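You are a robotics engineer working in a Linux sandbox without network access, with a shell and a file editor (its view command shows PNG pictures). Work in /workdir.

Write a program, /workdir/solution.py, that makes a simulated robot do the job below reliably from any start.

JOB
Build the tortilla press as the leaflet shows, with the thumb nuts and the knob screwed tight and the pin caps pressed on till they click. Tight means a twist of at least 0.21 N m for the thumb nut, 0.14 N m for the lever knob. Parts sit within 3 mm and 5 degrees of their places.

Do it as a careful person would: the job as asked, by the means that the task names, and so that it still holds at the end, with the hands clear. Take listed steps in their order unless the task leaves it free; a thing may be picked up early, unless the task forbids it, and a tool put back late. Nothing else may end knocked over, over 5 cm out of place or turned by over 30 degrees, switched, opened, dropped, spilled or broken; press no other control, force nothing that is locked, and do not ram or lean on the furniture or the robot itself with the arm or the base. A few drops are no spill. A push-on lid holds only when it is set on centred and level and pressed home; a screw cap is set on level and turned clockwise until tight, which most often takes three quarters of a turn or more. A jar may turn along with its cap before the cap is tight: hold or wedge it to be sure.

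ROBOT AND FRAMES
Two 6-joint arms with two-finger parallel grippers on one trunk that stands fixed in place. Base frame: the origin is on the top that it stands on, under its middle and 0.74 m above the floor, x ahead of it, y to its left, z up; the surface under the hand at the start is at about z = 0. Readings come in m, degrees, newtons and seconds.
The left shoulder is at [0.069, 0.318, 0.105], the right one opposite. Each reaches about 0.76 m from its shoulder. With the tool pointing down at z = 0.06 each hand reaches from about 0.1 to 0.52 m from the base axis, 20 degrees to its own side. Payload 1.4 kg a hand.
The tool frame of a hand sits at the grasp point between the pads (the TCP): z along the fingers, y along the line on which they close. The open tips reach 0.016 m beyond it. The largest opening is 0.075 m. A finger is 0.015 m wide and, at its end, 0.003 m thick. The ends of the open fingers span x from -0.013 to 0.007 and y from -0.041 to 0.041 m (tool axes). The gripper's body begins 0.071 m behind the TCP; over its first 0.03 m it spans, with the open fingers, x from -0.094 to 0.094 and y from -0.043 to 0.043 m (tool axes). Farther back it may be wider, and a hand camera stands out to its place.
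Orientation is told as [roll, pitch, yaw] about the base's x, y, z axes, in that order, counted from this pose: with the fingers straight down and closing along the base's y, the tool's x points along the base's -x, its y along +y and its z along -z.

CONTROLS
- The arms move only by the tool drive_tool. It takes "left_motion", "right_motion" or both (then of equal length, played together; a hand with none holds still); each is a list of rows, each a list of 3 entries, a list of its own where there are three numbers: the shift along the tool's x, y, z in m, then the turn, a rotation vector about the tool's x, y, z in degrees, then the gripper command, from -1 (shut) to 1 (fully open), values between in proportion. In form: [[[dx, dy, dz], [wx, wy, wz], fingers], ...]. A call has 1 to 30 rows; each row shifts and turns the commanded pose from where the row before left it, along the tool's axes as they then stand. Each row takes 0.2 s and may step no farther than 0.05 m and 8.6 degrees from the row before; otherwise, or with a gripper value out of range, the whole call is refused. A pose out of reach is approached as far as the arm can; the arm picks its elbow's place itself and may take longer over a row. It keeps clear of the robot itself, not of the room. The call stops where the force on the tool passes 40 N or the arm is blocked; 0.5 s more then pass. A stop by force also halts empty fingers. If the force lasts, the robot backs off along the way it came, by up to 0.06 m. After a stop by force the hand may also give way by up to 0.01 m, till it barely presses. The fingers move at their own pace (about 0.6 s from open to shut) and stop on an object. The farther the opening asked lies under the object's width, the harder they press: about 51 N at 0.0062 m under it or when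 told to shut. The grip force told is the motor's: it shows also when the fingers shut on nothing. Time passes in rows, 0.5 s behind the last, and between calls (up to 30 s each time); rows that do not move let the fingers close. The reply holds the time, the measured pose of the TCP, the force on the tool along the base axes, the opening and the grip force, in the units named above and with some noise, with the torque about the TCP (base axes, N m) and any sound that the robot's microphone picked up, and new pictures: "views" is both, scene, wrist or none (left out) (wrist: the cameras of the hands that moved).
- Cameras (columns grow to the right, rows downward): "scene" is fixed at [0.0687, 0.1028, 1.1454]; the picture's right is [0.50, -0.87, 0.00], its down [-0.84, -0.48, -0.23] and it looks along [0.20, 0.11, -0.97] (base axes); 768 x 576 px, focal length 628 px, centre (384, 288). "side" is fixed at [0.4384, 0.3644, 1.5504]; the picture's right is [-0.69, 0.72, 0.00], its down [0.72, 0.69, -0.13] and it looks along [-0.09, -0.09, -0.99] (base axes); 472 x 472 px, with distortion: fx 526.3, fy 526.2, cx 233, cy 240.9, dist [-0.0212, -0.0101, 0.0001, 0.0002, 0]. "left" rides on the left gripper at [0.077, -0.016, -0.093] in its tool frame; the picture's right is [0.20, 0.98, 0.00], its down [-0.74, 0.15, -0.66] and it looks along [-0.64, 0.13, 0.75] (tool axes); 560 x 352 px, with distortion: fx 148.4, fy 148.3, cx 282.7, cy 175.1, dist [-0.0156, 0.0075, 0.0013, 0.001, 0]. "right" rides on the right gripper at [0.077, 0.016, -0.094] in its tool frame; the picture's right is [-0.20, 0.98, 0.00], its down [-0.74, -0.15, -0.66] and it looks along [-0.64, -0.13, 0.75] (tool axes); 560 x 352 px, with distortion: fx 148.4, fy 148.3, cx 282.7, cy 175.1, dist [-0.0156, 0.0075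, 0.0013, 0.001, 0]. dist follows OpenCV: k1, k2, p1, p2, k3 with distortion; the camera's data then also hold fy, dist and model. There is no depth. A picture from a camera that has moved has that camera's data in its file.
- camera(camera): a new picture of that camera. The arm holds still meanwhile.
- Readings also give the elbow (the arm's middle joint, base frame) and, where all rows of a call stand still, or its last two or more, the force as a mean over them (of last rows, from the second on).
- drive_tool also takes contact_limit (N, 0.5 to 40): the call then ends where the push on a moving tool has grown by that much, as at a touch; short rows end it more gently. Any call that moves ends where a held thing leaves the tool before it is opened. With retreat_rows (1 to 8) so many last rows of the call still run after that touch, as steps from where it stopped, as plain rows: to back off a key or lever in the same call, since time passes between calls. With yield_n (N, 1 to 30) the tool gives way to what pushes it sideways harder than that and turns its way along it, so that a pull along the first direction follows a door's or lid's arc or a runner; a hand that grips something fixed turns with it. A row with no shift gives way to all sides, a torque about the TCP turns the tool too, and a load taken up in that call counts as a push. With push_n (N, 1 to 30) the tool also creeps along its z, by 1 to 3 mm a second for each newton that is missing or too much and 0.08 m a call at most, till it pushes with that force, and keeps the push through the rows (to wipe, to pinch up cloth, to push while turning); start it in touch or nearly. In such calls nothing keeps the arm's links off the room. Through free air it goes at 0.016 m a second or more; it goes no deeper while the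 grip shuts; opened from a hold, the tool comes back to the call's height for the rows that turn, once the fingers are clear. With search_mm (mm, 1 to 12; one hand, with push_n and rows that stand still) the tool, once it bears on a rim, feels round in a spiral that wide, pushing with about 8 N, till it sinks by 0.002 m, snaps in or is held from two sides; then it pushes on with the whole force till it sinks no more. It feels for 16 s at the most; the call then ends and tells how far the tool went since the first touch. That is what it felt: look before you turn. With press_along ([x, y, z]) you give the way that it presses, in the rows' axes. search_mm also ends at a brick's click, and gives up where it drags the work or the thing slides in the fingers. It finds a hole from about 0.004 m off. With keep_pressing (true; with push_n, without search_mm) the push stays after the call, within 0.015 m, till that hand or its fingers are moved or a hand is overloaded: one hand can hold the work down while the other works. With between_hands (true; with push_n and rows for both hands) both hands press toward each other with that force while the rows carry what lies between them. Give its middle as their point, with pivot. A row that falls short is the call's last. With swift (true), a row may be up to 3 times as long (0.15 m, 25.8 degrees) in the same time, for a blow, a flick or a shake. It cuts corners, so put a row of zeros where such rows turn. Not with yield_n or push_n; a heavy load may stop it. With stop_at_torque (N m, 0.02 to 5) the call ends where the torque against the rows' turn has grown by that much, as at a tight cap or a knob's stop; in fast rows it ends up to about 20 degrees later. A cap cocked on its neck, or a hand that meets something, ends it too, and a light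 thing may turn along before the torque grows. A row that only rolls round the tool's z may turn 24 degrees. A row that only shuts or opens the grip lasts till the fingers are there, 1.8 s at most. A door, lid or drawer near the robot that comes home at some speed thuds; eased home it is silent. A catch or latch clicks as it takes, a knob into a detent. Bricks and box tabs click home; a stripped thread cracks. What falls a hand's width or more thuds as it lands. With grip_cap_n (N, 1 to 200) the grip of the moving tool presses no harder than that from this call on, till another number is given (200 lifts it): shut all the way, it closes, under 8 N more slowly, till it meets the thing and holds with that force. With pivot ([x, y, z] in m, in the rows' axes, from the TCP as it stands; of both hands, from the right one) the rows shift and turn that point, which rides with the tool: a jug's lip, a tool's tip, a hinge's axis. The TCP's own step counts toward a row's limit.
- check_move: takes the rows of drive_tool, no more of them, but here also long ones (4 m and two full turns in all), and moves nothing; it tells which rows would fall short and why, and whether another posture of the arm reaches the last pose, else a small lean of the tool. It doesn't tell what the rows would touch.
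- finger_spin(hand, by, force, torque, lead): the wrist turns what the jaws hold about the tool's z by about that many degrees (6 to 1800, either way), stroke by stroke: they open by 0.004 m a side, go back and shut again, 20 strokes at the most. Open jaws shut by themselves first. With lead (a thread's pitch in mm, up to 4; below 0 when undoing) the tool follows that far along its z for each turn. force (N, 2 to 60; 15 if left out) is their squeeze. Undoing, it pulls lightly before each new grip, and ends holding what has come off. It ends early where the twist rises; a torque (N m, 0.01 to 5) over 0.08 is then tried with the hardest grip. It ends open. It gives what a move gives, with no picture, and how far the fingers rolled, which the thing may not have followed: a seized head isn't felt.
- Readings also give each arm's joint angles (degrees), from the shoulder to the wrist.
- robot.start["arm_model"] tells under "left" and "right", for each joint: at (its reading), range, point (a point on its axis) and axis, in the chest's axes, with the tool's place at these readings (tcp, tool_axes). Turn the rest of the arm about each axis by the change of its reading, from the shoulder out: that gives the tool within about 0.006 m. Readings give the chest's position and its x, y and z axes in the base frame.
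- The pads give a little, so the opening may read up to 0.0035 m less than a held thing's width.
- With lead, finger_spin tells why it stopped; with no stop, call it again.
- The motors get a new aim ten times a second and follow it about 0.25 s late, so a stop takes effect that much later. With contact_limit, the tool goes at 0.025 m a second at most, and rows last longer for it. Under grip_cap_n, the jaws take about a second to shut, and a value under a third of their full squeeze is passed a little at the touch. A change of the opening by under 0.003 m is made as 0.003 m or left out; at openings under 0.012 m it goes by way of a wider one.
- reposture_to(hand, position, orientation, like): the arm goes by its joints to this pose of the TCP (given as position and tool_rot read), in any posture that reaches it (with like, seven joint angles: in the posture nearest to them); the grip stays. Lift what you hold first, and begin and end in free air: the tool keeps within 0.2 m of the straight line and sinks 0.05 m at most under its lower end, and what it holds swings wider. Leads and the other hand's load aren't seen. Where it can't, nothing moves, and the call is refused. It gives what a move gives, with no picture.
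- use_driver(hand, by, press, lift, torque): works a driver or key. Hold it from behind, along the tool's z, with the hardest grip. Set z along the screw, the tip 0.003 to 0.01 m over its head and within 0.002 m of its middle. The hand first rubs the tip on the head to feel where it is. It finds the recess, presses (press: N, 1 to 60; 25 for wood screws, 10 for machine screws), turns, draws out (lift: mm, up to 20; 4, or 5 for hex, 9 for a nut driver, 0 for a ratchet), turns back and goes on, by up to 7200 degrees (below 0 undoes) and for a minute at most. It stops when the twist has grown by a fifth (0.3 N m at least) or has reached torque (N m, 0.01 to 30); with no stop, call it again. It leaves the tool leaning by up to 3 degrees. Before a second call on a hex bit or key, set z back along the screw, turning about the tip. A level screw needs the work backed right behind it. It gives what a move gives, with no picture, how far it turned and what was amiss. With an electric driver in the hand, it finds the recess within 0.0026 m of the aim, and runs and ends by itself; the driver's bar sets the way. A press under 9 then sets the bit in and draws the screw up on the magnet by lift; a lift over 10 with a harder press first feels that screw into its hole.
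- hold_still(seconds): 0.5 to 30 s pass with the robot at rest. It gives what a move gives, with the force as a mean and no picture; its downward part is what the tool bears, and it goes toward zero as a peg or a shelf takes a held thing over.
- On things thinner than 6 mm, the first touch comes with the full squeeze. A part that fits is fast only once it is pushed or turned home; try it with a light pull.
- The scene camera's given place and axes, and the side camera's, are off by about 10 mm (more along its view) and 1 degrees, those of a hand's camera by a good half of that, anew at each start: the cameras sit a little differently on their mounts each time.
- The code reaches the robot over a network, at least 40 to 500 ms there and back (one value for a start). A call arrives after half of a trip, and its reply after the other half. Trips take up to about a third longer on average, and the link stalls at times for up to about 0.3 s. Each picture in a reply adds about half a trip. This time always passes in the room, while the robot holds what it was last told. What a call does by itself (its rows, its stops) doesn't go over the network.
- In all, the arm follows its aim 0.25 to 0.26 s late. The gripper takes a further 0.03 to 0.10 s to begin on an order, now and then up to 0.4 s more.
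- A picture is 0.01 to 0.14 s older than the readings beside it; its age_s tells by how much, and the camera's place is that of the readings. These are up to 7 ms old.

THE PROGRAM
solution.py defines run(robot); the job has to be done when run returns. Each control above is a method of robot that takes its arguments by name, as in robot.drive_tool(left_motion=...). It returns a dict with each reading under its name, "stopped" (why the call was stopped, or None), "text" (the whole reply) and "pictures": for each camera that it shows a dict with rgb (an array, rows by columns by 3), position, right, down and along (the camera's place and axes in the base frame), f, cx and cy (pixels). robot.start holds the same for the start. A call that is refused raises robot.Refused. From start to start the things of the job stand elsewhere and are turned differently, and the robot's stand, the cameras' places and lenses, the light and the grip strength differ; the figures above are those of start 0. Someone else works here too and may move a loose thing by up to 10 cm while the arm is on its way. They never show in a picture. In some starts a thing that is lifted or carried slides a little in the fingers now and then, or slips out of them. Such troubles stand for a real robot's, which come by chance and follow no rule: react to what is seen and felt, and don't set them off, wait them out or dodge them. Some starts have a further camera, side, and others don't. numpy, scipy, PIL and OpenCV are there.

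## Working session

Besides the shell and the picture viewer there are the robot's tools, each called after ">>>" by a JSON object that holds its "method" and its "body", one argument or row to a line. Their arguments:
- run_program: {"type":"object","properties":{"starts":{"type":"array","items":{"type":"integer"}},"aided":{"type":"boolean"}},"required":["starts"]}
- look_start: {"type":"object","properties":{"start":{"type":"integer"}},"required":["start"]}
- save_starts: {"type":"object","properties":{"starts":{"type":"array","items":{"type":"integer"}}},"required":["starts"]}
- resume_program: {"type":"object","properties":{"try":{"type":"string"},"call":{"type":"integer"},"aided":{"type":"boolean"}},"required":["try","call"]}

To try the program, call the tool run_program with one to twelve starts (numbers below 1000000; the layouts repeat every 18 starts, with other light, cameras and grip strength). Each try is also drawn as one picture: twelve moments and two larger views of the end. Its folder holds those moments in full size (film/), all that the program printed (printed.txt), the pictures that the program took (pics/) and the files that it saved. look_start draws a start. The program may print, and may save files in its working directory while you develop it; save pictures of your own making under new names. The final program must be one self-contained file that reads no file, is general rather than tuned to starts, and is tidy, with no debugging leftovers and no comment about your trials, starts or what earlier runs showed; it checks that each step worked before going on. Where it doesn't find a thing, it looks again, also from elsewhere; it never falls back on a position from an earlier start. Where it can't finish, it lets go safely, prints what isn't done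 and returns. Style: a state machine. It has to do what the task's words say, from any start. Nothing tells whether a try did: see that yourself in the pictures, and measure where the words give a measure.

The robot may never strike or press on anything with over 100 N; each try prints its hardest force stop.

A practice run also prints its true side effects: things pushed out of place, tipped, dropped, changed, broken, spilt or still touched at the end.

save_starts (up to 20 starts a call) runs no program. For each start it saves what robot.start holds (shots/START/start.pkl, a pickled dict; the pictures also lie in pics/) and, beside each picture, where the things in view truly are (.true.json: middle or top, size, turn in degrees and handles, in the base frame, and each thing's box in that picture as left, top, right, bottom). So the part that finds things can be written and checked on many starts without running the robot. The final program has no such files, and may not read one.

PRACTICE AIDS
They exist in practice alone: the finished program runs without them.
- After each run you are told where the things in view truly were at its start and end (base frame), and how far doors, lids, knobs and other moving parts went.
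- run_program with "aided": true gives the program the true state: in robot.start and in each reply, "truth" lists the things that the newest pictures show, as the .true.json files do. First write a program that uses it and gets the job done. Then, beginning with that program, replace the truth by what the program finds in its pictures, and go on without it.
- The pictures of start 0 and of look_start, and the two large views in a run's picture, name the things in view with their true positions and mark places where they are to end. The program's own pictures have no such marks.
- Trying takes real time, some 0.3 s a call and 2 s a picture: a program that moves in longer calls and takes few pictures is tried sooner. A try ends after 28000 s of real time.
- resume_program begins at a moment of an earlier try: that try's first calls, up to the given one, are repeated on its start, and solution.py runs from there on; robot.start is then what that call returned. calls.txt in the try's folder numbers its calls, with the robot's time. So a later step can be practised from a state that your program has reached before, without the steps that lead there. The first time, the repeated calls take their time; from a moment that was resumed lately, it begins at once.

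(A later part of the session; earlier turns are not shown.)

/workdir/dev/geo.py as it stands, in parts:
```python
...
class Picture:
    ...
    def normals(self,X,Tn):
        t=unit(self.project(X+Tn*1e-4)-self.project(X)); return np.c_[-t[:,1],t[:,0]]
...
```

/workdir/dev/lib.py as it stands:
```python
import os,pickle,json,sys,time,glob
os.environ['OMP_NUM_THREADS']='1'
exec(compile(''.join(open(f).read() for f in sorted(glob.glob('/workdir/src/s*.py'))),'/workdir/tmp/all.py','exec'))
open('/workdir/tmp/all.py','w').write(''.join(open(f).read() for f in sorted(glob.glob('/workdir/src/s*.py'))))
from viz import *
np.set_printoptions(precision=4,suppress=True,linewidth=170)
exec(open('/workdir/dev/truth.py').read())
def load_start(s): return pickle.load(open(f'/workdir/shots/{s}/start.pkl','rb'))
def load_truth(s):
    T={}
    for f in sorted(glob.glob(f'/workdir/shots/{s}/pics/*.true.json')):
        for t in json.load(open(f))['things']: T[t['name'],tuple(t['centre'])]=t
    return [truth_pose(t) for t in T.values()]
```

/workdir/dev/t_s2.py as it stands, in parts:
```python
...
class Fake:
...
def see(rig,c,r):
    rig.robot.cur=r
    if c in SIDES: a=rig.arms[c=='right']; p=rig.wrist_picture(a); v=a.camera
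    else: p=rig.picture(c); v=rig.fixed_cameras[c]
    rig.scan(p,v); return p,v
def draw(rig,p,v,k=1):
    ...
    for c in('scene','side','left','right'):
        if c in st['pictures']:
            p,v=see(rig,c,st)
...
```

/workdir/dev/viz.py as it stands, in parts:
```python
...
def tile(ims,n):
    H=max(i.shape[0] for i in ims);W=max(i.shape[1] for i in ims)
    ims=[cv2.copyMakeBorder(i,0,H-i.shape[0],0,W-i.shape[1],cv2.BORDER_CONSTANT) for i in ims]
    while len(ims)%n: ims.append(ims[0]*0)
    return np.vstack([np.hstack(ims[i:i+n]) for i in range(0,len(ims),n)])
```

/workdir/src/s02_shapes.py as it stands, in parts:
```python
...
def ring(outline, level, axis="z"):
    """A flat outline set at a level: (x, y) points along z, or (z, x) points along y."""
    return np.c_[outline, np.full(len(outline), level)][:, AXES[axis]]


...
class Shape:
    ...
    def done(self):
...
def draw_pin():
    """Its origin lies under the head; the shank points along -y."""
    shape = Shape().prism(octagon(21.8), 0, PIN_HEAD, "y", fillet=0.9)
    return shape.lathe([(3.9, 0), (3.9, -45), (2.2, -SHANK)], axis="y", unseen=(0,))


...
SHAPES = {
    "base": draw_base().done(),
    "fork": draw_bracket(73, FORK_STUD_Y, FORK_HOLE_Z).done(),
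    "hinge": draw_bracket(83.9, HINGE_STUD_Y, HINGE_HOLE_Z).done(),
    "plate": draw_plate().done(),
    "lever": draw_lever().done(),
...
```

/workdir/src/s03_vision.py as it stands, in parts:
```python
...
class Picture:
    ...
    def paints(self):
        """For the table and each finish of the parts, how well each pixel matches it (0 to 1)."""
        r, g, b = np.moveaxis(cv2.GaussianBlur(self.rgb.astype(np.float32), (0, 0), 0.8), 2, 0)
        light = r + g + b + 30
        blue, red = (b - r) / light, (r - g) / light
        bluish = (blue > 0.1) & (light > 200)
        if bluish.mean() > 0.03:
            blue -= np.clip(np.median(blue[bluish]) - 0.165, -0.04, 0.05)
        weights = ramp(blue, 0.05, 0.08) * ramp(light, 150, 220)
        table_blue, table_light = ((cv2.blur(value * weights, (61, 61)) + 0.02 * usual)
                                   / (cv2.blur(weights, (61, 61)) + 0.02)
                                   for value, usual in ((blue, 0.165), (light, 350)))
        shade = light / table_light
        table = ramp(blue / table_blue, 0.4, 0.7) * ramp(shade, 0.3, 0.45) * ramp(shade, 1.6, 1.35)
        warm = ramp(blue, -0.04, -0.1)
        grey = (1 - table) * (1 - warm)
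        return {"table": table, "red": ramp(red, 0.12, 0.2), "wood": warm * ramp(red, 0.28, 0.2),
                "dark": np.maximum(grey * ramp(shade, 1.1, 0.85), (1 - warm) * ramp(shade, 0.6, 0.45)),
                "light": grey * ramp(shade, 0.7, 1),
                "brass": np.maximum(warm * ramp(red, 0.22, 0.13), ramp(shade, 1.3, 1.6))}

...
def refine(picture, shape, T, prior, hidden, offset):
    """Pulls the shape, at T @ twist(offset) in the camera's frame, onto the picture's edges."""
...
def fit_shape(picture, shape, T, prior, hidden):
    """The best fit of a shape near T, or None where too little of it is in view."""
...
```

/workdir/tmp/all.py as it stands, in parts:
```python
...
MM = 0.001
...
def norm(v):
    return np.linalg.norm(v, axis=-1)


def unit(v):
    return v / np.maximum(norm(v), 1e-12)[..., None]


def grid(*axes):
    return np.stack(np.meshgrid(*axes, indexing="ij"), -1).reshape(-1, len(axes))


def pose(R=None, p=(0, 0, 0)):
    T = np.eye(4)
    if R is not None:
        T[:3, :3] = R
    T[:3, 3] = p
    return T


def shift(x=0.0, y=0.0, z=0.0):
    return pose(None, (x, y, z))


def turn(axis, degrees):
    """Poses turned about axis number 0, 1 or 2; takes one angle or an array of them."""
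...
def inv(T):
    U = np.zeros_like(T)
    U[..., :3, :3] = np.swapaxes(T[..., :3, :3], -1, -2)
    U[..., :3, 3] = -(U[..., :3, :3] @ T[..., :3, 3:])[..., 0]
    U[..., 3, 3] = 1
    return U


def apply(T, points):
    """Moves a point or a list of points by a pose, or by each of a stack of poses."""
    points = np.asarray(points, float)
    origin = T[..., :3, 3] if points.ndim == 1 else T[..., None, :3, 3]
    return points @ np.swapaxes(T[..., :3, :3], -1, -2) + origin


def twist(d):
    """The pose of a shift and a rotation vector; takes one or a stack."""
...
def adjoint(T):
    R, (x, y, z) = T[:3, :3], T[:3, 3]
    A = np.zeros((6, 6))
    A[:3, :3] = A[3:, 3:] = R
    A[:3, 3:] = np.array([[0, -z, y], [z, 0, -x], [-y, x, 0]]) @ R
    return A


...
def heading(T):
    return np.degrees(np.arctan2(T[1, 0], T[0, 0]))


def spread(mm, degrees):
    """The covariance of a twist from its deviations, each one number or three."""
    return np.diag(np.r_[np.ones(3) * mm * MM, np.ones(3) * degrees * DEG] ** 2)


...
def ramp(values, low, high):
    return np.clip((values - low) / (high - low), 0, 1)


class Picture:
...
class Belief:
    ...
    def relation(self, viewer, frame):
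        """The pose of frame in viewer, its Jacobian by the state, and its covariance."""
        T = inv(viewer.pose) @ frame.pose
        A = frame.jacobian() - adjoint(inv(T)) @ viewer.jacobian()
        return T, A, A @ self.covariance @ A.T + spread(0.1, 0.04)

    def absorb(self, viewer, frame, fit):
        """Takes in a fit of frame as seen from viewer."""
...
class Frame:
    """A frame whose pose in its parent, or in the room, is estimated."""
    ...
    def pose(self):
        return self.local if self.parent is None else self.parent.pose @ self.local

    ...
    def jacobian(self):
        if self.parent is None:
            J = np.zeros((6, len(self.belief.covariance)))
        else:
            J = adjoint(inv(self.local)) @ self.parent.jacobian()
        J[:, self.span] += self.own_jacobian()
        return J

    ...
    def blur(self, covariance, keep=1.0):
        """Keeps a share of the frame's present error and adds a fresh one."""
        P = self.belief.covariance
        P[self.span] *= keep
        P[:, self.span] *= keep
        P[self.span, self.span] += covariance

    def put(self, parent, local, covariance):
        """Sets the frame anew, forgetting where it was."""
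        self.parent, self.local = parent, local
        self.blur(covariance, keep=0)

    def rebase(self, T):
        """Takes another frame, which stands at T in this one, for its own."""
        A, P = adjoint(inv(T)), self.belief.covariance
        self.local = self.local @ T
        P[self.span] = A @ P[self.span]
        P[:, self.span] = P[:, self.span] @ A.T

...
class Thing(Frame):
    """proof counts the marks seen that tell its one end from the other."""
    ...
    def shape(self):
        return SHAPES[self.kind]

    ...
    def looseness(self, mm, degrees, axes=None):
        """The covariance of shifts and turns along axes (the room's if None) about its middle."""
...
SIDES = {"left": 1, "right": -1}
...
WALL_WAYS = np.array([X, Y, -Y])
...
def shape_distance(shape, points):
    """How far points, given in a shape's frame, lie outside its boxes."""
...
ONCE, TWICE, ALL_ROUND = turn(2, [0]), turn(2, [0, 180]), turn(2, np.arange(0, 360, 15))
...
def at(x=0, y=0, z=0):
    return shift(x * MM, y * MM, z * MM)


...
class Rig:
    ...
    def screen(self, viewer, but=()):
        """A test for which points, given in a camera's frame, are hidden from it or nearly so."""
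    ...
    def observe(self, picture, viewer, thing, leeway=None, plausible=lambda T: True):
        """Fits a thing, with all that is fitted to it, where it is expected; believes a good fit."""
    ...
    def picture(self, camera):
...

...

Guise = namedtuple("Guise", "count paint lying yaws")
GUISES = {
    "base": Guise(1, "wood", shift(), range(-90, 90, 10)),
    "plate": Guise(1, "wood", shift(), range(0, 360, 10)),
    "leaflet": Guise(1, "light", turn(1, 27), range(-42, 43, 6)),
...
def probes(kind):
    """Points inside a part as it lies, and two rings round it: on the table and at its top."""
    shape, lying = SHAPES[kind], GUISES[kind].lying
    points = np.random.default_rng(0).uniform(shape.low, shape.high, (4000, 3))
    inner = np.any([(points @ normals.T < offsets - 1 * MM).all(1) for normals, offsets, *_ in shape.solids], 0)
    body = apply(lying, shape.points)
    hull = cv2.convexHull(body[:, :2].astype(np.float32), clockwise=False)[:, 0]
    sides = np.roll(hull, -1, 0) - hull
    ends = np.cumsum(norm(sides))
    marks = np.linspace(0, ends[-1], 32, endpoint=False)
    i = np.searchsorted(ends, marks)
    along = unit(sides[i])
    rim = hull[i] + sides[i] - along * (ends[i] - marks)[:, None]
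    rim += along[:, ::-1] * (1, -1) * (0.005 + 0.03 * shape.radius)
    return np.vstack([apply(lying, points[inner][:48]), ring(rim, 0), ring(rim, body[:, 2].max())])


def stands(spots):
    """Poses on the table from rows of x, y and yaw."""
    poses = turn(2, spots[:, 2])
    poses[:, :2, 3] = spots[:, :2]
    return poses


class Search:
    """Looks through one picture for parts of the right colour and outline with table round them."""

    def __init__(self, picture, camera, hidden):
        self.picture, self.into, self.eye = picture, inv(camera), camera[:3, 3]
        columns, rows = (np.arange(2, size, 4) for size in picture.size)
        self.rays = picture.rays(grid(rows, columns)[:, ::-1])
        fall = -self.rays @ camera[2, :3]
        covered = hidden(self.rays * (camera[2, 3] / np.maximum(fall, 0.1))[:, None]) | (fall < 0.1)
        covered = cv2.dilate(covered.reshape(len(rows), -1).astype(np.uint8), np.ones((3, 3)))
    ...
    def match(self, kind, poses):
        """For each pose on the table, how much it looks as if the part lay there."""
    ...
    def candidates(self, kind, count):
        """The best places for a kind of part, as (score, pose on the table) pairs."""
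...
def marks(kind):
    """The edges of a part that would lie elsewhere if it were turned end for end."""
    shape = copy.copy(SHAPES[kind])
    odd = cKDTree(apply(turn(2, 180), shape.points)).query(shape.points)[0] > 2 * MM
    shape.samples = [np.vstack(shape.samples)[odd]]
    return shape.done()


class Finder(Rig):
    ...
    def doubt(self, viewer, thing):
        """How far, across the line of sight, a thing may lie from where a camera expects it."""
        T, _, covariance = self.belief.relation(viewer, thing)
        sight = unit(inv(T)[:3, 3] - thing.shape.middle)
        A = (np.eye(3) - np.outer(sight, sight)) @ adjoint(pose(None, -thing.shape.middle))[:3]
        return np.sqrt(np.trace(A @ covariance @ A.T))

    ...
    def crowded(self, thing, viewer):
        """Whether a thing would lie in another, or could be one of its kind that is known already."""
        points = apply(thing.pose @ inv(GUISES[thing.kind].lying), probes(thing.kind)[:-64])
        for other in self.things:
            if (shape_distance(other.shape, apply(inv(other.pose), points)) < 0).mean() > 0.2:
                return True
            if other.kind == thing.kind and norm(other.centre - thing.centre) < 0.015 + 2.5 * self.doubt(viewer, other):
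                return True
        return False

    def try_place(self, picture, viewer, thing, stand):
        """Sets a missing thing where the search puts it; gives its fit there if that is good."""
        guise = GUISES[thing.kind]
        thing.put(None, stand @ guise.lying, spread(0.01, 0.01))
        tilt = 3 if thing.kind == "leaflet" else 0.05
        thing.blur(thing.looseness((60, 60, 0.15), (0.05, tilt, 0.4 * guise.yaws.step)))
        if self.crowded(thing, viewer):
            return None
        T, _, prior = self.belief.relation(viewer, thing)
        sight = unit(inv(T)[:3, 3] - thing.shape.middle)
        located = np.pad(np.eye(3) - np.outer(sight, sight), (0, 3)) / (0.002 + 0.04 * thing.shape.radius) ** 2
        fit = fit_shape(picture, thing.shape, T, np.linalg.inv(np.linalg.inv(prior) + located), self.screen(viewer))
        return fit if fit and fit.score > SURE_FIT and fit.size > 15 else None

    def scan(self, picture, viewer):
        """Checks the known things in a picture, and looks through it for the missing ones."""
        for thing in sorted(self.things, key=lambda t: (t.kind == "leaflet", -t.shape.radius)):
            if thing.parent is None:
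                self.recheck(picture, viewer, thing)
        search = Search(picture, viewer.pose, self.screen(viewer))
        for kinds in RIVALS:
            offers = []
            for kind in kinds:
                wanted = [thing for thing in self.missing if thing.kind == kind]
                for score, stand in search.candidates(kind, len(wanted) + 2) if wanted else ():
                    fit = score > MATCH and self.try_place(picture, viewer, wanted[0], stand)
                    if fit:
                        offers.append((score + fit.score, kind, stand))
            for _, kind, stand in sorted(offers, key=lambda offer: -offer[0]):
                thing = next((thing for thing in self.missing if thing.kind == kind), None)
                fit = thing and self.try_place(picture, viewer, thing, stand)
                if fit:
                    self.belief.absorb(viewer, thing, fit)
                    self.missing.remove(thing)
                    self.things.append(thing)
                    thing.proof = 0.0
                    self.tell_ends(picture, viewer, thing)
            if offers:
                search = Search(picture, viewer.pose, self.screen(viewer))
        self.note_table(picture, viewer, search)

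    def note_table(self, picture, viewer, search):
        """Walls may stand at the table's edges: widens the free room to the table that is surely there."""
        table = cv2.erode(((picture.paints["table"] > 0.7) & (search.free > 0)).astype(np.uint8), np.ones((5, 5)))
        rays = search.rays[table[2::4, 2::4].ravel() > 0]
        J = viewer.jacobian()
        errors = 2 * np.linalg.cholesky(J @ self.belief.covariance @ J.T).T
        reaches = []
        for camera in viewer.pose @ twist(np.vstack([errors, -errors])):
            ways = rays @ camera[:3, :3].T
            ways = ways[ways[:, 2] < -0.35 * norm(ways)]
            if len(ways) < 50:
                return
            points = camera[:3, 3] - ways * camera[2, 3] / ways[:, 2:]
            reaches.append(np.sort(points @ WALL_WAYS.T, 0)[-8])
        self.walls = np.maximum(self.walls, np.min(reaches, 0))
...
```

View /workdir/tmp/a.png

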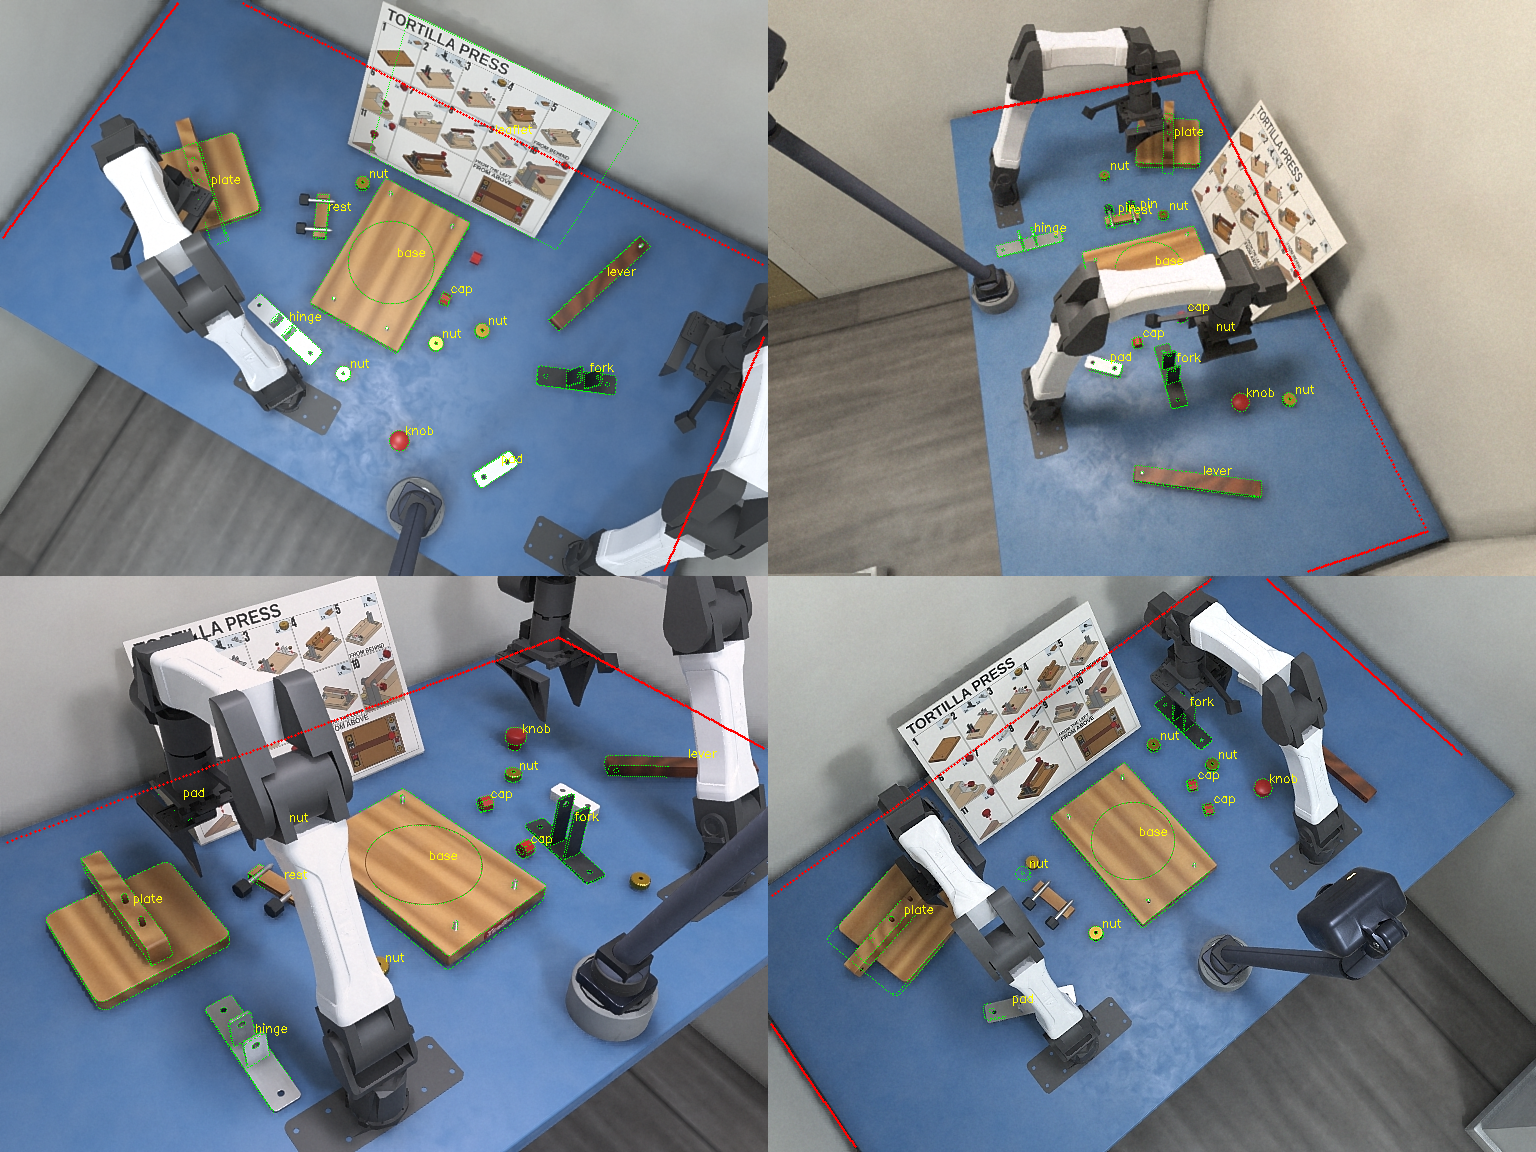

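```bash
cd /workdir/dev; export OMP_NUM_THREADS=1; cat > t_l.py <<'E'
from t_s2 import *
ims=[]
for s in (0,4,8,15,5,12,10,14):
    st=load_start(s); rig=Finder(Fake(st)); truth=load_truth(s); p=Picture(st['pictures']['scene']); v=rig.fixed_cameras['scene']
    for k,T in truth:
        if k=='pin': continue
        th=next(t for t in rig.missing if t.kind==k); rig.missing.remove(th); th.put(None,T,spread(.01,.01)); th.blur(th.looseness((1,1,0.1),(0.05,0.05,0.5))); rig.things.append(th)
    for th in sorted(rig.things,key=lambda t:-t.shape.radius): rig.observe(p,v,th)
    S=Search(p,v.pose,rig.screen(v)); pin=next(t for t in rig.missing if t.kind=='pin'); o=[]
    for k,T in truth:
        if k=='pin':
            st_=T@inv(GUISES['pin'].lying); f=rig.try_place(p,v,pin,st_); o.append((round(float(S.match('pin',st_[None])[0]),2),f and round(float(f.score),2),rig.crowded(pin,v)))
    print(s,'pins',o,'cands',[(round(float(a),2),(T[:2,3]/MM).round().tolist(),round(heading(T))) for a,T in S.candidates('pin',3)],[(T[:2,3]/MM).round().tolist() for k,T in truth if k=='pin'])
    b=[t for t in rig.things if t.kind=='base'][0]; lf=next(t for t in rig.missing if t.kind=='leaflet')
    lf.put(None,shift(b.pose[0,3]+0.19,b.pose[1,3])@turn(1,27),spread(.01,.01)); lf.blur(lf.looseness((15,15,.5),(0.05,4,4),pose(None,lf.pose[:3,3]))); rig.things.append(lf)
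    f=rig.observe(p,v,lf); f=rig.observe(p,v,lf); print('   leaflet',f and round(f.score,2),((lf.pose[:3,3]-b.pose[:3,3])/MM).round(),round(heading(lf.pose)),round(heading(b.pose)),np.degrees(np.arctan2(lf.pose[0,2],lf.pose[2,2])).round(1))
    g=p.colours[...,0]; e=cv2.blur(np.abs(g-cv2.blur(g,(5,5))),(15,15))/(cv2.blur(g,(15,15))+20)
    if len(ims)<6: ims+=[draw(rig,p,v)[:400],cv2.cvtColor((ramp(e,0.008,0.02)*255).astype(np.uint8),cv2.COLOR_GRAY2BGR)[:400]]
cv2.imwrite('/workdir/tmp/a.png',tile(ims,2))
E
python t_l.py
```

```text
0 pins [(0.69, 0.41, False), (0.71, 0.38, False)] cands [(0.84, [401.0, 473.0], -163), (0.8, [346.0, 447.0], -158), (0.68, [-65.0, 63.0], 105)] [[352.0, 431.0], [407.0, 456.0]]
   leaflet 0.75 [182.  -9.   2.] 0 -1 31.3
4 pins [(0.72, 0.4, False), (0.68, 0.42, False)] cands [(0.85, [502.0, 266.0], 100), (0.85, [443.0, 282.0], 114), (0.74, [-80.0, -35.0], -159)] [[432.0, 269.0], [491.0, 256.0]]
   leaflet 0.61 [182. -31.   0.] 1 0 29.1
8 pins [(0.74, 0.34, False), (0.75, 0.32, False)] cands [(0.82, [361.0, 454.0], 176), (0.83, [428.0, 450.0], 104), (0.74, [-73.0, 390.0], 147)] [[360.0, 438.0], [420.0, 441.0]]
   leaflet 0.72 [198.  -1.   1.] 0 0 31.1
15 pins [(0.71, 0.37, False), (0.28, 0.33, False)] cands [(0.84, [272.0, 189.0], -21), (0.79, [575.0, -298.0], 123), (0.72, [575.0, -694.0], 162)] [[274.0, 193.0], [333.0, 203.0]]
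   leaflet 0.68 [198.  30.  -0.] 0 0 21.6
5 pins [(0.66, 0.4, False), (0.67, 0.36, False)] cands [(0.82, [363.0, 205.0], 147), (0.8, [304.0, 207.0], 153), (0.81, [294.0, 192.0], -33)] [[297.0, 193.0], [357.0, 190.0]]
   leaflet 0.73 [175.  15.   1.] 2 -2 31.5
12 pins [(0.62, 0.46, False), (0.71, 0.47, False)] cands [(0.85, [438.0, 169.0], 157), (0.84, [382.0, 186.0], 144), (0.68, [-63.0, -628.0], 124)] [[376.0, 172.0], [433.0, 154.0]]
   leaflet 0.72 [188. -23.   0.] -3 -3 30.7
10 pins [(0.72, 0.49, False), (0.72, 0.47, False)] cands [(0.85, [352.0, 175.0], 131), (0.86, [407.0, 169.0], 166), (0.71, [-70.0, -292.0], 118)] [[343.0, 161.0], [403.0, 152.0]]
   leaflet 0.64 [185.  26.   1.] 1 3 30.2
14 pins [(0.73, 0.45, False), (0.73, 0.47, False)] cands [(0.87, [358.0, 440.0], -114), (0.89, [313.0, 433.0], 117), (0.74, [-71.0, 347.0], 142)] [[308.0, 422.0], [368.0, 429.0]]
   leaflet 0.74 [167. -13.   2.] 0 0 31.6
```

View /workdir/tmp/a.png

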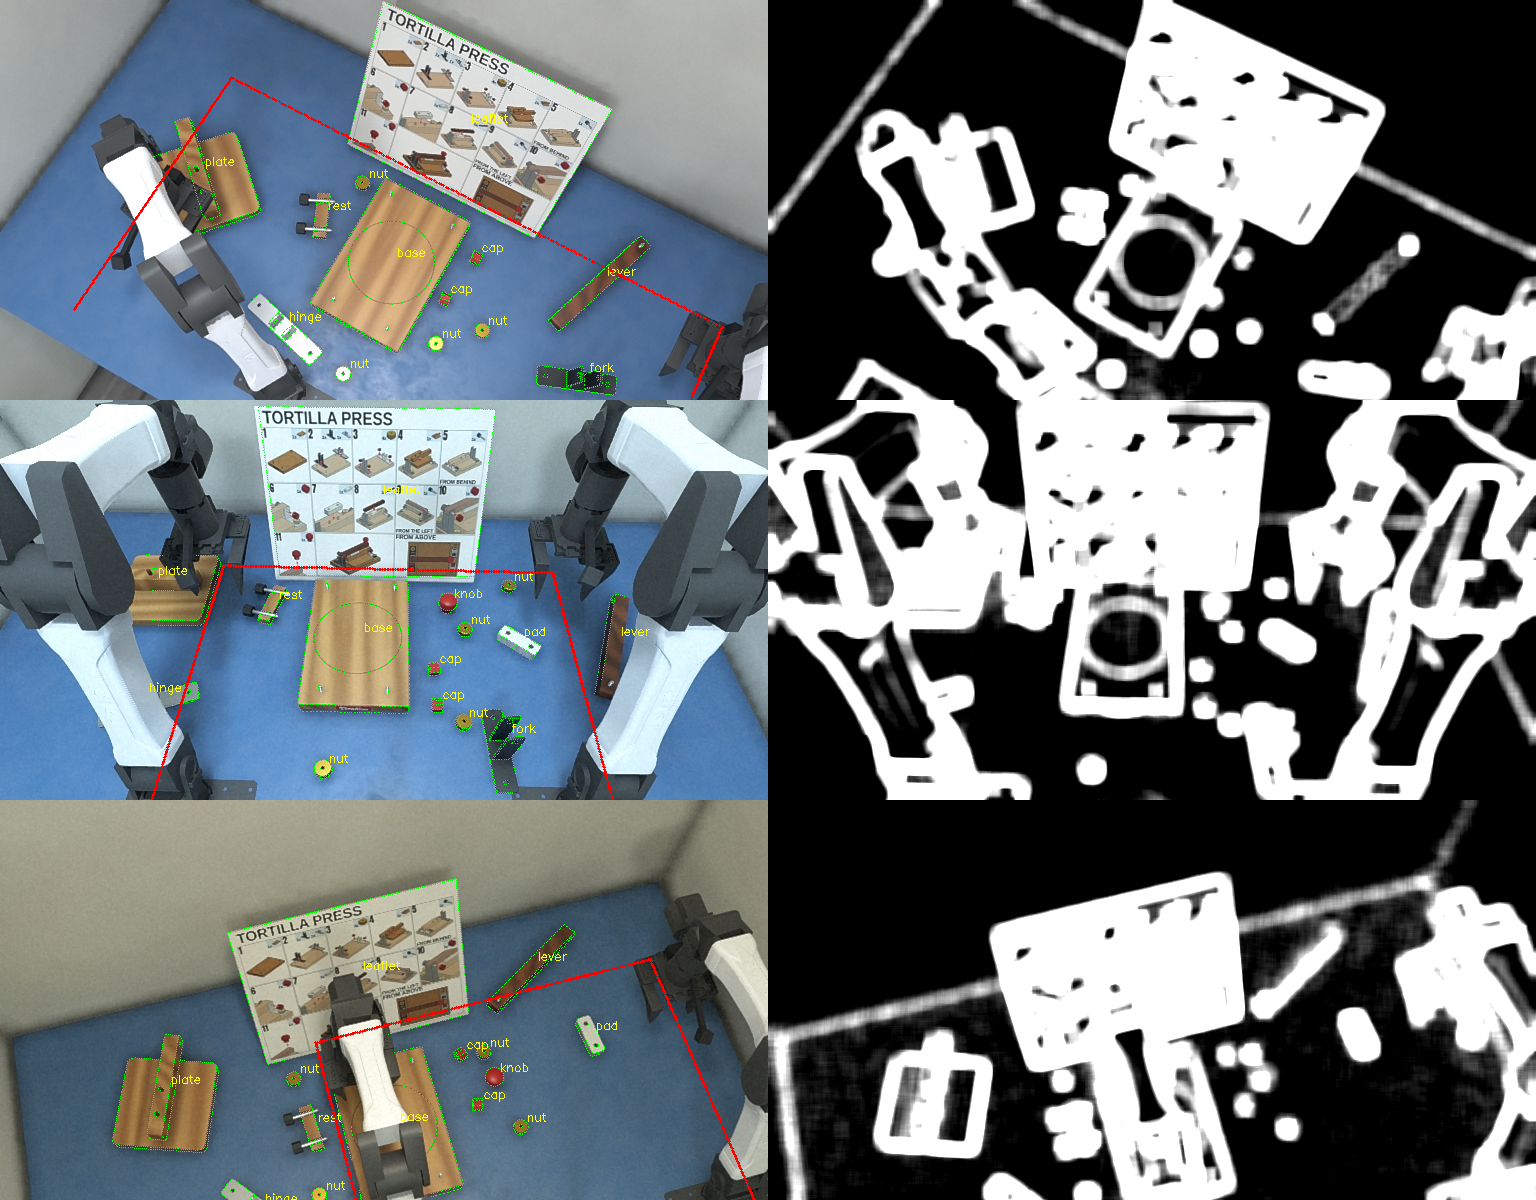

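```bash
cd /workdir; export OMP_NUM_THREADS=1; grep -rh -i "leaflet" runs/029_start4/*.txt runs/029_start4/*.json 2>/dev/null | head -3 | cut -c1-300; ls runs/029_start4
cat > src/s09_search.py <<'E'
# ---------------------------------------------------------------------------------------------
# Finding the parts
# ---------------------------------------------------------------------------------------------

Guise = namedtuple("Guise", "count paint lying yaws")
GUISES = {
    "base": Guise(1, "wood", shift(), range(-90, 90, 10)),
    "plate": Guise(1, "wood", shift(), range(0, 360, 10)),
    "leaflet": Guise(1, "print", turn(1, 27), range(-42, 43, 7)),
    "lever": Guise(1, "wood", shift(), range(0, 180, 5)),
    "hinge": Guise(1, "light", shift(), range(0, 180, 9)),
    "fork": Guise(1, "dark", shift(), range(0, 180, 9)),
    "rest": Guise(1, "wood", shift(), range(0, 180, 10)),
    "pad": Guise(1, "light", shift(), range(0, 180, 15)),
    "knob": Guise(1, "red", shift(), range(0, 360, 360)),
    "nut": Guise(4, "brass", shift(), range(0, 360, 360)),
    "pin": Guise(2, "dark", at(z=11.2), range(0, 360, 12)),
    "cap": Guise(2, "red", at(z=11.1), range(-60, 90, 30)),
}
RIVALS = (("base", "plate"), ("leaflet",), ("lever", "hinge", "fork", "rest", "pad"), ("knob", "nut", "pin", "cap"))
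GROOVES = [end @ at(x, 29) for end in TWICE for x in (-30, 30)]
TWO_ENDED, PROVEN = ("base", "plate", "lever", "cap"), 4.0
RING, MATCH, SURE_FIT = 32, 0.5, 0.3


@cache
def probes(kind):
    """Points inside a part as it lies, and two rings round it: on the table and at its top."""
    shape, lying = SHAPES[kind], GUISES[kind].lying
    points = np.random.default_rng(0).uniform(shape.low, shape.high, (4000, 3))
    inner = np.any([(points @ normals.T < offsets - 1 * MM).all(1) for normals, offsets, *_ in shape.solids], 0)
    body = apply(lying, shape.points)
    hull = cv2.convexHull(body[:, :2].astype(np.float32), clockwise=False)[:, 0]
    sides = np.roll(hull, -1, 0) - hull
    ends = np.cumsum(norm(sides))
    stations = np.linspace(0, ends[-1], RING, endpoint=False)
    i = np.searchsorted(ends, stations)
    along = unit(sides[i])
    rim = hull[i] + sides[i] - along * (ends[i] - stations)[:, None]
    rim += along[:, ::-1] * (1, -1) * (0.005 + 0.04 * shape.radius)
    return np.vstack([ring(rim, 0), ring(rim, body[:, 2].max()), apply(lying, points[inner][:48])])


@cache
def marks(kind):
    """The edges of a part that would lie elsewhere if it were turned end for end."""
    shape = copy.copy(SHAPES[kind])
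    odd = cKDTree(apply(TWICE[1], shape.points)).query(shape.points)[0] > 2 * MM
    shape.samples = [np.vstack(shape.samples)[odd]]
    return shape.done()


def stands(spots):
    """Poses on the table from rows of x, y and yaw."""
    poses = turn(2, spots[:, 2])
    poses[:, :2, 3] = spots[:, :2]
    return poses


def onto_table(camera, points):
    """Where the lines of sight through points meet the table, all in the camera's frame."""
    fall = np.maximum(-points @ camera[2, :3], 0.1 * norm(points))
    return points * (camera[2, 3] / fall)[..., None]


def resemblance(picture, kind, cells, free):
    """From a part's probes: the share of it in free view, and how much that looks like the part."""
    free = free * (cells[0] > 0)
    paint, table = (picture.paints[name][cells] * free for name in (GUISES[kind].paint, "table"))
    shown = free[..., 2 * RING:].mean(-1)
    painted = (paint + free - table)[..., 2 * RING:].mean(-1) / np.maximum(shown, 0.01) - 1
    other = free - paint if kind == "leaflet" else np.maximum(table, 0.4 * (free - paint))
    clear = np.maximum(other[..., :RING], other[..., RING:2 * RING])
    known = np.maximum(np.minimum(free[..., :RING], free[..., RING:2 * RING]), clear)
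    return shown, np.maximum(painted, 0) * (clear + 0.5 * (1 - known)).mean(-1)


class Search:
    """Looks through one picture for parts of the right colour and outline with table round them."""

    def __init__(self, picture, camera, hidden):
        self.picture, self.into, self.eye = picture, inv(camera), camera[:3, 3]
        columns, rows = (np.arange(2, size, 4) for size in picture.size)
        self.rays = picture.rays(grid(rows, columns)[:, ::-1])
        covered = hidden(onto_table(camera, self.rays)).reshape(len(rows), -1).astype(np.uint8)
        self.free = 1 - cv2.resize(cv2.dilate(covered, np.ones((2, 2))), tuple(picture.size))

    def match(self, kind, poses, in_view):
        """Scores for poses on the table; they fade where less than the share in_view is shown."""
        scores = []
        for some in np.array_split(poses, 1 + len(poses) // 1000):
            cells = self.picture.cells(apply(self.into @ some, probes(kind)))
            shown, likeness = resemblance(self.picture, kind, cells, self.free[cells])
            scores.append(likeness * ramp(shown, in_view - 0.3, in_view))
        return np.concatenate(scores)

    def candidates(self, kind, count, walls, in_view):
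        """The likeliest poses on the table for a kind of part."""
        shape, guise = SHAPES[kind], GUISES[kind]
        breadth = np.median(shape.high - shape.low)
        step, centre = np.clip(breadth / 5, 0.004, 0.02), probes(kind)[2 * RING:].mean(0)
        places = grid(np.arange(-0.02, walls[0] + 0.02, step), np.arange(-walls[2], walls[1], step), centre[2:])
        far, cells = norm(places - self.eye), self.picture.cells(apply(self.into, places))
        painted = cv2.dilate(self.picture.paints[guise.paint], np.ones((5, 5)))[cells] > 0.5
        places = places[painted & (self.picture.paints["table"][cells] < 0.6) & (self.free[cells] > 0) & (cells[0] > 0)
                        & (self.eye[2] > 0.4 * far) & (self.picture.focal[0] * breadth > 8 * far)]
        spots = np.c_[np.repeat(places[:, :2], len(guise.yaws), 0), np.tile(guise.yaws, len(places))]
        spots[:, :2] -= apply(turn(2, spots[:, 2]), centre)[:, :2]
        scores = self.match(kind, stands(spots), in_view)
        found = []
        while len(found) < count and len(spots) and scores.max() > 0.6 * MATCH:
            spot = spots[scores.argmax()]
            scores[norm(spots[:, :2] - spot[:2]) < max(0.6 * shape.radius, 0.016)] = 0
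            for share in (0.5, 0.25):
                near = spot + grid(*[range(-2, 3)] * 3) * share * (step, step, guise.yaws.step % 360)
                values = self.match(kind, stands(near), in_view)
                spot = near[values > values.max() - 0.01].mean(0)
            found.append(stands(spot[None])[0])
        return found


class Finder(Rig):
    """Keeps track of which things are found and which are missing."""

    def __init__(self, robot):
        super().__init__(robot)
        self.missing = [Thing(self.belief, kind) for kind, guise in GUISES.items() for _ in range(guise.count)]
        self.fixed_cameras = {name: Frame(self.belief, None, Picture(data).stated_pose, spread((10, 10, 15), 1))
                              for name, data in robot.start["pictures"].items() if name not in SIDES}

    def forget(self, thing):
        self.things.remove(thing)
        self.missing.append(thing)

    def doubt(self, viewer, thing):
        """How far, across the line of sight, a thing may lie from where a camera expects it."""
        T, _, covariance = self.belief.relation(viewer, thing)
        sight = unit(inv(T)[:3, 3] - thing.shape.middle)
        A = (np.eye(3) - np.outer(sight, sight)) @ adjoint(pose(None, -thing.shape.middle))[:3]
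        return np.sqrt(np.trace(A @ covariance @ A.T))

    def recheck(self, picture, viewer, thing, leeway=None):
        """Measures a thing that lies on the table; forgets it if it plainly is not there."""
        hidden = self.screen(viewer, [thing])

        def judge(T):
            points = apply(T @ inv(GUISES[thing.kind].lying), probes(thing.kind))
            return resemblance(picture, thing.kind, picture.cells(points), ~hidden(onto_table(viewer.pose, points)))

        doubt, T = self.doubt(viewer, thing), inv(viewer.pose) @ thing.pose
        shown, likeness = judge(T)
        if doubt > 0.006 + 0.6 * thing.shape.radius or shown < 0.15:
            return None
        fit = self.observe(picture, viewer, thing, leeway, lambda U: judge(U)[1] > 0.3)
        if fit:
            self.tell_ends(picture, viewer, thing)
        elif shown > 0.7 and likeness < 0.3 and doubt < 0.3 * thing.shape.radius:
            if picture.focal[0] * thing.shape.radius > 6 * norm(T[:3, 3]):
                self.forget(thing)
        return fit

    def tell_ends(self, picture, viewer, thing):
        """Weighs the marks that tell one end of a thing from the other; turns it round if they say so."""
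        if thing.kind in TWO_ENDED and thing.proof < 5 * PROVEN:
            T, hidden = inv(viewer.pose) @ thing.pose, self.screen(viewer, [thing])
            for sign, U in zip((1, -1), T @ TWICE):
                fit = refine(picture, marks(thing.kind), U, spread(0.3, 0.1), hidden, np.zeros(6))
                if fit:
                    thing.proof += sign * (fit.score - 0.22) * fit.size
            if thing.proof < -1:
                thing.rebase(TWICE[1])
                thing.proof = -thing.proof

    def crowded(self, thing, viewer):
        """Whether a thing would lie in another, or could be one of its kind that is known already."""
        points = apply(thing.pose @ inv(GUISES[thing.kind].lying), probes(thing.kind)[2 * RING:])
        for other in self.things:
            if (shape_distance(other.shape, apply(inv(other.pose), points)) < 0).mean() > 0.2:
                return True
            if other.kind == thing.kind and norm(other.centre - thing.centre) < 0.015 + 2.5 * self.doubt(viewer, other):
                return True
        return False

    def try_place(self, picture, viewer, thing, stand):
        """Sets a missing thing where the search puts it; gives its fit there if that is good."""
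        guise = GUISES[thing.kind]
        thing.put(None, stand @ guise.lying, spread(0.01, 0.01))
        tilt = 3 if thing.kind == "leaflet" else 0.05
        thing.blur(thing.looseness((60, 60, 0.15), (0.05, tilt, 0.45 * guise.yaws.step)))
        if self.crowded(thing, viewer):
            return None
        T, _, prior = self.belief.relation(viewer, thing)
        sight = unit(inv(T)[:3, 3] - thing.shape.middle)
        located = np.pad(np.eye(3) - np.outer(sight, sight), (0, 3)) / (0.002 + 0.045 * thing.shape.radius) ** 2
        fit = fit_shape(picture, thing.shape, T, np.linalg.inv(np.linalg.inv(prior) + located), self.screen(viewer))
        return fit if fit and fit.score > SURE_FIT and fit.size > 15 else None

    def offers(self, picture, viewer, search, kind, in_view):
        """Places where a missing kind of part seems to lie, as (merit, kind, stand)."""
        wanted = [thing for thing in self.missing if thing.kind == kind]
        places = search.candidates(kind, len(wanted) + 2, self.walls, in_view) if wanted else []
        if wanted and kind == "pin":
            places += [t.pose @ groove for t in self.things if t.kind == "rest" for groove in GROOVES]
        for stand in places:
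            score = search.match(kind, stand[None], in_view)[0]
            fit = score > MATCH and self.try_place(picture, viewer, wanted[0], stand)
            if fit:
                yield score + 2 * fit.score, kind, stand

    def scan(self, picture, viewer, in_view=0.9):
        """Checks the known things in a picture, and looks through it for the missing ones."""
        for thing in sorted(self.things, key=lambda t: (t.kind == "leaflet", -t.shape.radius)):
            if thing.parent is None:
                self.recheck(picture, viewer, thing)
        search = Search(picture, viewer.pose, self.screen(viewer))
        self.note_table(picture, viewer, search)
        for kinds in RIVALS:
            offers = [offer for kind in kinds for offer in self.offers(picture, viewer, search, kind, in_view)]
            for _, kind, stand in sorted(offers, key=lambda offer: -offer[0]):
                thing = next((thing for thing in self.missing if thing.kind == kind), None)
                fit = thing and self.try_place(picture, viewer, thing, stand)
                if fit:
                    self.belief.absorb(viewer, thing, fit)
                    self.missing.remove(thing)
                    self.things.append(thing)
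                    thing.proof = 0.0
                    self.tell_ends(picture, viewer, thing)
            if offers:
                search = Search(picture, viewer.pose, self.screen(viewer))

    def note_table(self, picture, viewer, search):
        """Walls may stand at the table's edges: widens the free room to the table that is surely there."""
        table = cv2.erode(((picture.paints["table"] > 0.7) & (search.free > 0)).astype(np.uint8), np.ones((5, 5)))
        rays = search.rays[table[2::4, 2::4].ravel() > 0]
        rays = rays[-rays @ viewer.pose[2, :3] > 0.35 * norm(rays)]
        if len(rays) > 50:
            J = viewer.jacobian()
            errors = 2 * np.linalg.cholesky(J @ self.belief.covariance @ J.T).T
            reaches = [np.sort(apply(camera, onto_table(camera, rays)) @ WALL_WAYS.T, 0)[-8]
                       for camera in viewer.pose @ twist(np.vstack([errors, -errors]))]
            self.walls = np.maximum(self.walls, np.min(reaches, 0))
E
python - <<'E'
def sub(f,a,b):
    s=open(f).read(); assert a in s,(f,a); open(f,'w').write(s.replace(a,b))
sub('src/s03_vision.py','''        grey = (1 - table) * (1 - warm)
''','''        grey = (1 - table) * (1 - warm)
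        detail = cv2.blur(np.abs(light - cv2.blur(light, (7, 7))), (15, 15)) / cv2.blur(light, (15, 15))
''')
sub('src/s03_vision.py','''"light": grey * ramp(shade, 0.7, 1),''','''"light": grey * ramp(shade, 0.7, 1),
                "print": cv2.erode(ramp(detail, 0.006, 0.014), np.ones((9, 9))) * (1 - table),''')
sub('src/s02_shapes.py','PIN_HEAD, "y", fillet=0.9)','PIN_HEAD, "y", fillet=0.9, sharp=50)')
E
cd dev; (python t_s2.py 0 1 2 3 4 5 6 7 8 > ../tmp/o1.txt 2>&1 &  python t_s2.py 9 10 11 12 13 14 15 16 17 > ../tmp/o2.txt 2>&1; wait); cat ../tmp/o1.txt ../tmp/o2.txt | sed -E 's/(base|plate|lever|cap):-?[0-9]\/p-?[0-9]+ //g'
```

```text
calls.txt
film
film.png
joints.txt
log.txt
pics
printed.txt
rec.pkl
solution.py
0 8s missing pin cap cap | leaflet@[247, -2],1,31 walls [703, 943, 434] base y 250
1 8s missing fork cap cap | leaflet@[255, 9],-1,31 FALSE lever@[ 374. -169.] walls [725, 451, 927] base y -252
2 10s missing cap | leaflet@[-378, 121],0,26 walls [735, 830, 544] base y 164
3 7s missing hinge | leaflet@[269, -32],0,31 walls [728, 829, 534] base y 158
4 6s missing hinge cap | leaflet@[229, -23],1,31 walls [715, 752, 636] base y 55
5 6s missing  | leaflet@[247, 18],3,31 FALSE pad@[-18. 126.] cap:-92/p1 walls [667, 695, 675] base y -4
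6 9s missing cap | leaflet@[248, 38],-0,31 walls [708, 683, 677] base y -45
7 8s missing cap cap | leaflet@[261, 33],-2,32 walls [698, 813, 541] base y 138
8 7s missing base pin cap | leaflet@[280, 4],0,31 FALSE rest@[486. 209.] walls [724, 941, 435] base y 255
9 7s missing cap | leaflet@[239, 59],1,29 walls [680, 792, 584] base y 97
10 9s missing lever knob | leaflet@[304, 231],-51,25 walls [714, 634, 739] base y -62
11 8s missing  | leaflet@[258, 1],-0,29 walls [726, 849, 523] base y 155
12 7s missing  | leaflet@[264, -31],-4,31 walls [714, 641, 723] base y -45
13 7s missing pad nut | leaflet@[319, 28],-2,34 walls [721, 736, 637] base y 42
14 6s missing nut | leaflet@[244, -10],-0,32 walls [730, 936, 442] base y 242
15 8s missing lever hinge pin | leaflet@[273, 18],-1,31 walls [674, 705, 675] base y -23
16 8s missing  | leaflet@[271, -3],-0,31 walls [734, 638, 736] base y -66
17 8s missing leaflet hinge | walls [724, 914, 440] base y 238
```

```bash
cd /workdir/dev; export OMP_NUM_THREADS=1; cat > t_s3.py <<'E'
from t_s2 import *
import t_s2,lib
LOG=[]
def offers(self,picture,viewer,search,kind,in_view):
    wanted=[t for t in self.missing if t.kind==kind]
    places=search.candidates(kind,len(wanted)+2,self.walls,in_view) if wanted else []
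    if wanted and kind=='pin': places+=[t.pose@g for t in self.things if t.kind=='rest' for g in GROOVES]
    for stand in places:
        score=search.match(kind,stand[None],in_view)[0]
        keep=lib.SURE_FIT; lib.SURE_FIT=0; fit=score>0.35 and self.try_place(picture,viewer,wanted[0],stand); lib.SURE_FIT=keep
        m=apply(stand@GUISES[kind].lying,SHAPES[kind].middle)
        d=min([norm(apply(T,SHAPES[k].middle)-m) for k,T in self.truth if k==kind]+[9])
        if kind=='leaflet': b=[T for k,T in self.truth if k=='base'][0]; d=norm(m[:2]-b[:2,3]-(0.255,0))/2
        if score>0.35: LOG.append((kind,d<0.04,self.tag,float(score),float(fit.score) if fit else 0,float(fit.size) if fit else 0,(m[:2]/MM).round().tolist()))
        if fit and score>MATCH and fit.score>keep: yield score+2*fit.score,kind,stand
Finder.offers=offers
for s in map(int,sys.argv[2:]):
    st=load_start(s); truth=load_truth(s)
    for c in('scene','side'):
        if c in st['pictures']:
            rig=Finder(Fake(st)); rig.truth=truth; rig.tag=f'{s}{c[1]}'; see(rig,c,st)
pickle.dump(LOG,open(sys.argv[1],'wb'))
E
cat > t_s3b.py <<'E'
import pickle,numpy as np
L=sum((pickle.load(open(f'/workdir/tmp/o{i}.pkl','rb')) for i in(1,2)),[])
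for k in dict.fromkeys(x[0] for x in L):
    T=np.array([x[3:6] for x in L if x[0]==k and x[1]]); F=sorted([x for x in L if x[0]==k and not x[1] and x[4]>0.25],key=lambda x:-x[3]-2*x[4])
    G=T[T[:,1]>0]
    print(k,len(T),'nofit',(T[:,1]==0).sum(),'score',np.percentile(G[:,0],[0,10,50]).round(2),'fit',np.percentile(G[:,1],[0,10,50]).round(2),'size',np.percentile(G[:,2],[0,50]).round(),'\n    false',len(F),[(x[2],round(x[3],2),round(x[4],2),round(x[5])) for x in F[:6]])
E
(python t_s3.py ../tmp/o1.pkl 0 1 2 3 4 5 6 7 8 &  python t_s3.py ../tmp/o2.pkl 9 10 11 12 13 14 15 16 17; wait); python t_s3b.py
```

```text
base 24 nofit 0 score [0.72 0.86 0.98] fit [0.53 0.55 0.61] size [284. 384.] 
    false 10 [('12c', 0.64, 0.71, 215), ('14i', 0.59, 0.62, 219), ('8i', 0.51, 0.57, 183), ('1c', 0.62, 0.31, 416), ('9i', 0.42, 0.31, 310), ('16i', 0.45, 0.27, 366)]
plate 24 nofit 0 score [0.5  0.58 0.82] fit [0.01 0.12 0.46] size [185. 308.] 
    false 41 [('2c', 0.74, 0.65, 596), ('0c', 0.75, 0.45, 380), ('5c', 0.75, 0.44, 344), ('10i', 0.74, 0.44, 304), ('3c', 0.75, 0.43, 502), ('12i', 0.71, 0.44, 195)]
leaflet 34 nofit 0 score [0.38 0.54 0.65] fit [0.06 0.09 0.72] size [160. 321.] 
    false 14 [('6c', 0.74, 0.77, 187), ('2i', 0.72, 0.53, 77), ('8i', 0.68, 0.45, 71), ('11i', 0.72, 0.41, 63), ('2i', 0.58, 0.44, 72), ('16c', 0.77, 0.28, 210)]
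lever 21 nofit 0 score [0.71 0.75 0.97] fit [0.5  0.5  0.56] size [ 70. 129.] 
    false 31 [('8c', 0.73, 0.52, 130), ('2c', 0.7, 0.48, 229), ('16c', 0.65, 0.47, 302), ('14c', 0.51, 0.52, 162), ('14c', 0.53, 0.5, 158), ('5c', 0.41, 0.52, 64)]
hinge 25 nofit 0 score [0.43 0.55 0.87] fit [0.22 0.41 0.66] size [ 66. 148.] 
    false 23 [('6i', 0.68, 0.49, 121), ('5i', 0.57, 0.49, 140), ('14c', 0.66, 0.43, 283), ('8c', 0.7, 0.41, 241), ('2i', 0.54, 0.46, 171), ('10i', 0.51, 0.43, 199)]
fork 34 nofit 0 score [0.4  0.51 0.84] fit [0.16 0.44 0.51] size [ 70. 146.] 
    false 3 [('7i', 0.68, 0.27, 143), ('3i', 0.58, 0.26, 164), ('12c', 0.36, 0.29, 76)]
rest 21 nofit 0 score [0.52 0.64 0.82] fit [0.3  0.38 0.47] size [44. 89.] 
    false 33 [('2i', 0.8, 0.39, 45), ('8i', 0.75, 0.4, 76), ('14i', 0.85, 0.34, 80), ('1i', 0.85, 0.34, 41), ('16i', 0.72, 0.4, 46), ('8i', 0.86, 0.33, 46)]
pad 30 nofit 0 score [0.57 0.62 0.99] fit [0.23 0.31 0.72] size [26. 66.] 
    false 44 [('6i', 0.85, 0.48, 63), ('6i', 0.83, 0.47, 55), ('5i', 0.86, 0.43, 51), ('11i', 0.84, 0.43, 100), ('14i', 0.87, 0.4, 56), ('8c', 0.87, 0.4, 112)]
knob 34 nofit 0 score [0.67 0.82 1.  ] fit [0.24 0.57 0.65] size [16. 28.] 
    false 1 [('13i', 0.42, 0.26, 31)]
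nut 114 nofit 8 score [0.55 0.77 0.99] fit [0.32 0.56 0.65] size [16. 24.] 
    false 9 [('5i', 0.67, 0.34, 21), ('4i', 0.59, 0.35, 15), ('13c', 0.68, 0.26, 38), ('0c', 0.65, 0.28, 25), ('16c', 0.65, 0.27, 25), ('4i', 0.52, 0.29, 18)]
pin 57 nofit 0 score [0.48 0.59 0.72] fit [0.02 0.08 0.4 ] size [20. 49.] 
    false 3 [('10c', 0.85, 0.3, 69), ('16c', 0.82, 0.27, 51), ('1i', 0.76, 0.26, 32)]
cap 41 nofit 2 score [0.47 0.86 1.  ] fit [0.13 0.21 0.32] size [17. 26.] 
    false 2 [('17i', 0.58, 0.26, 22), ('2i', 0.46, 0.3, 29)]
```

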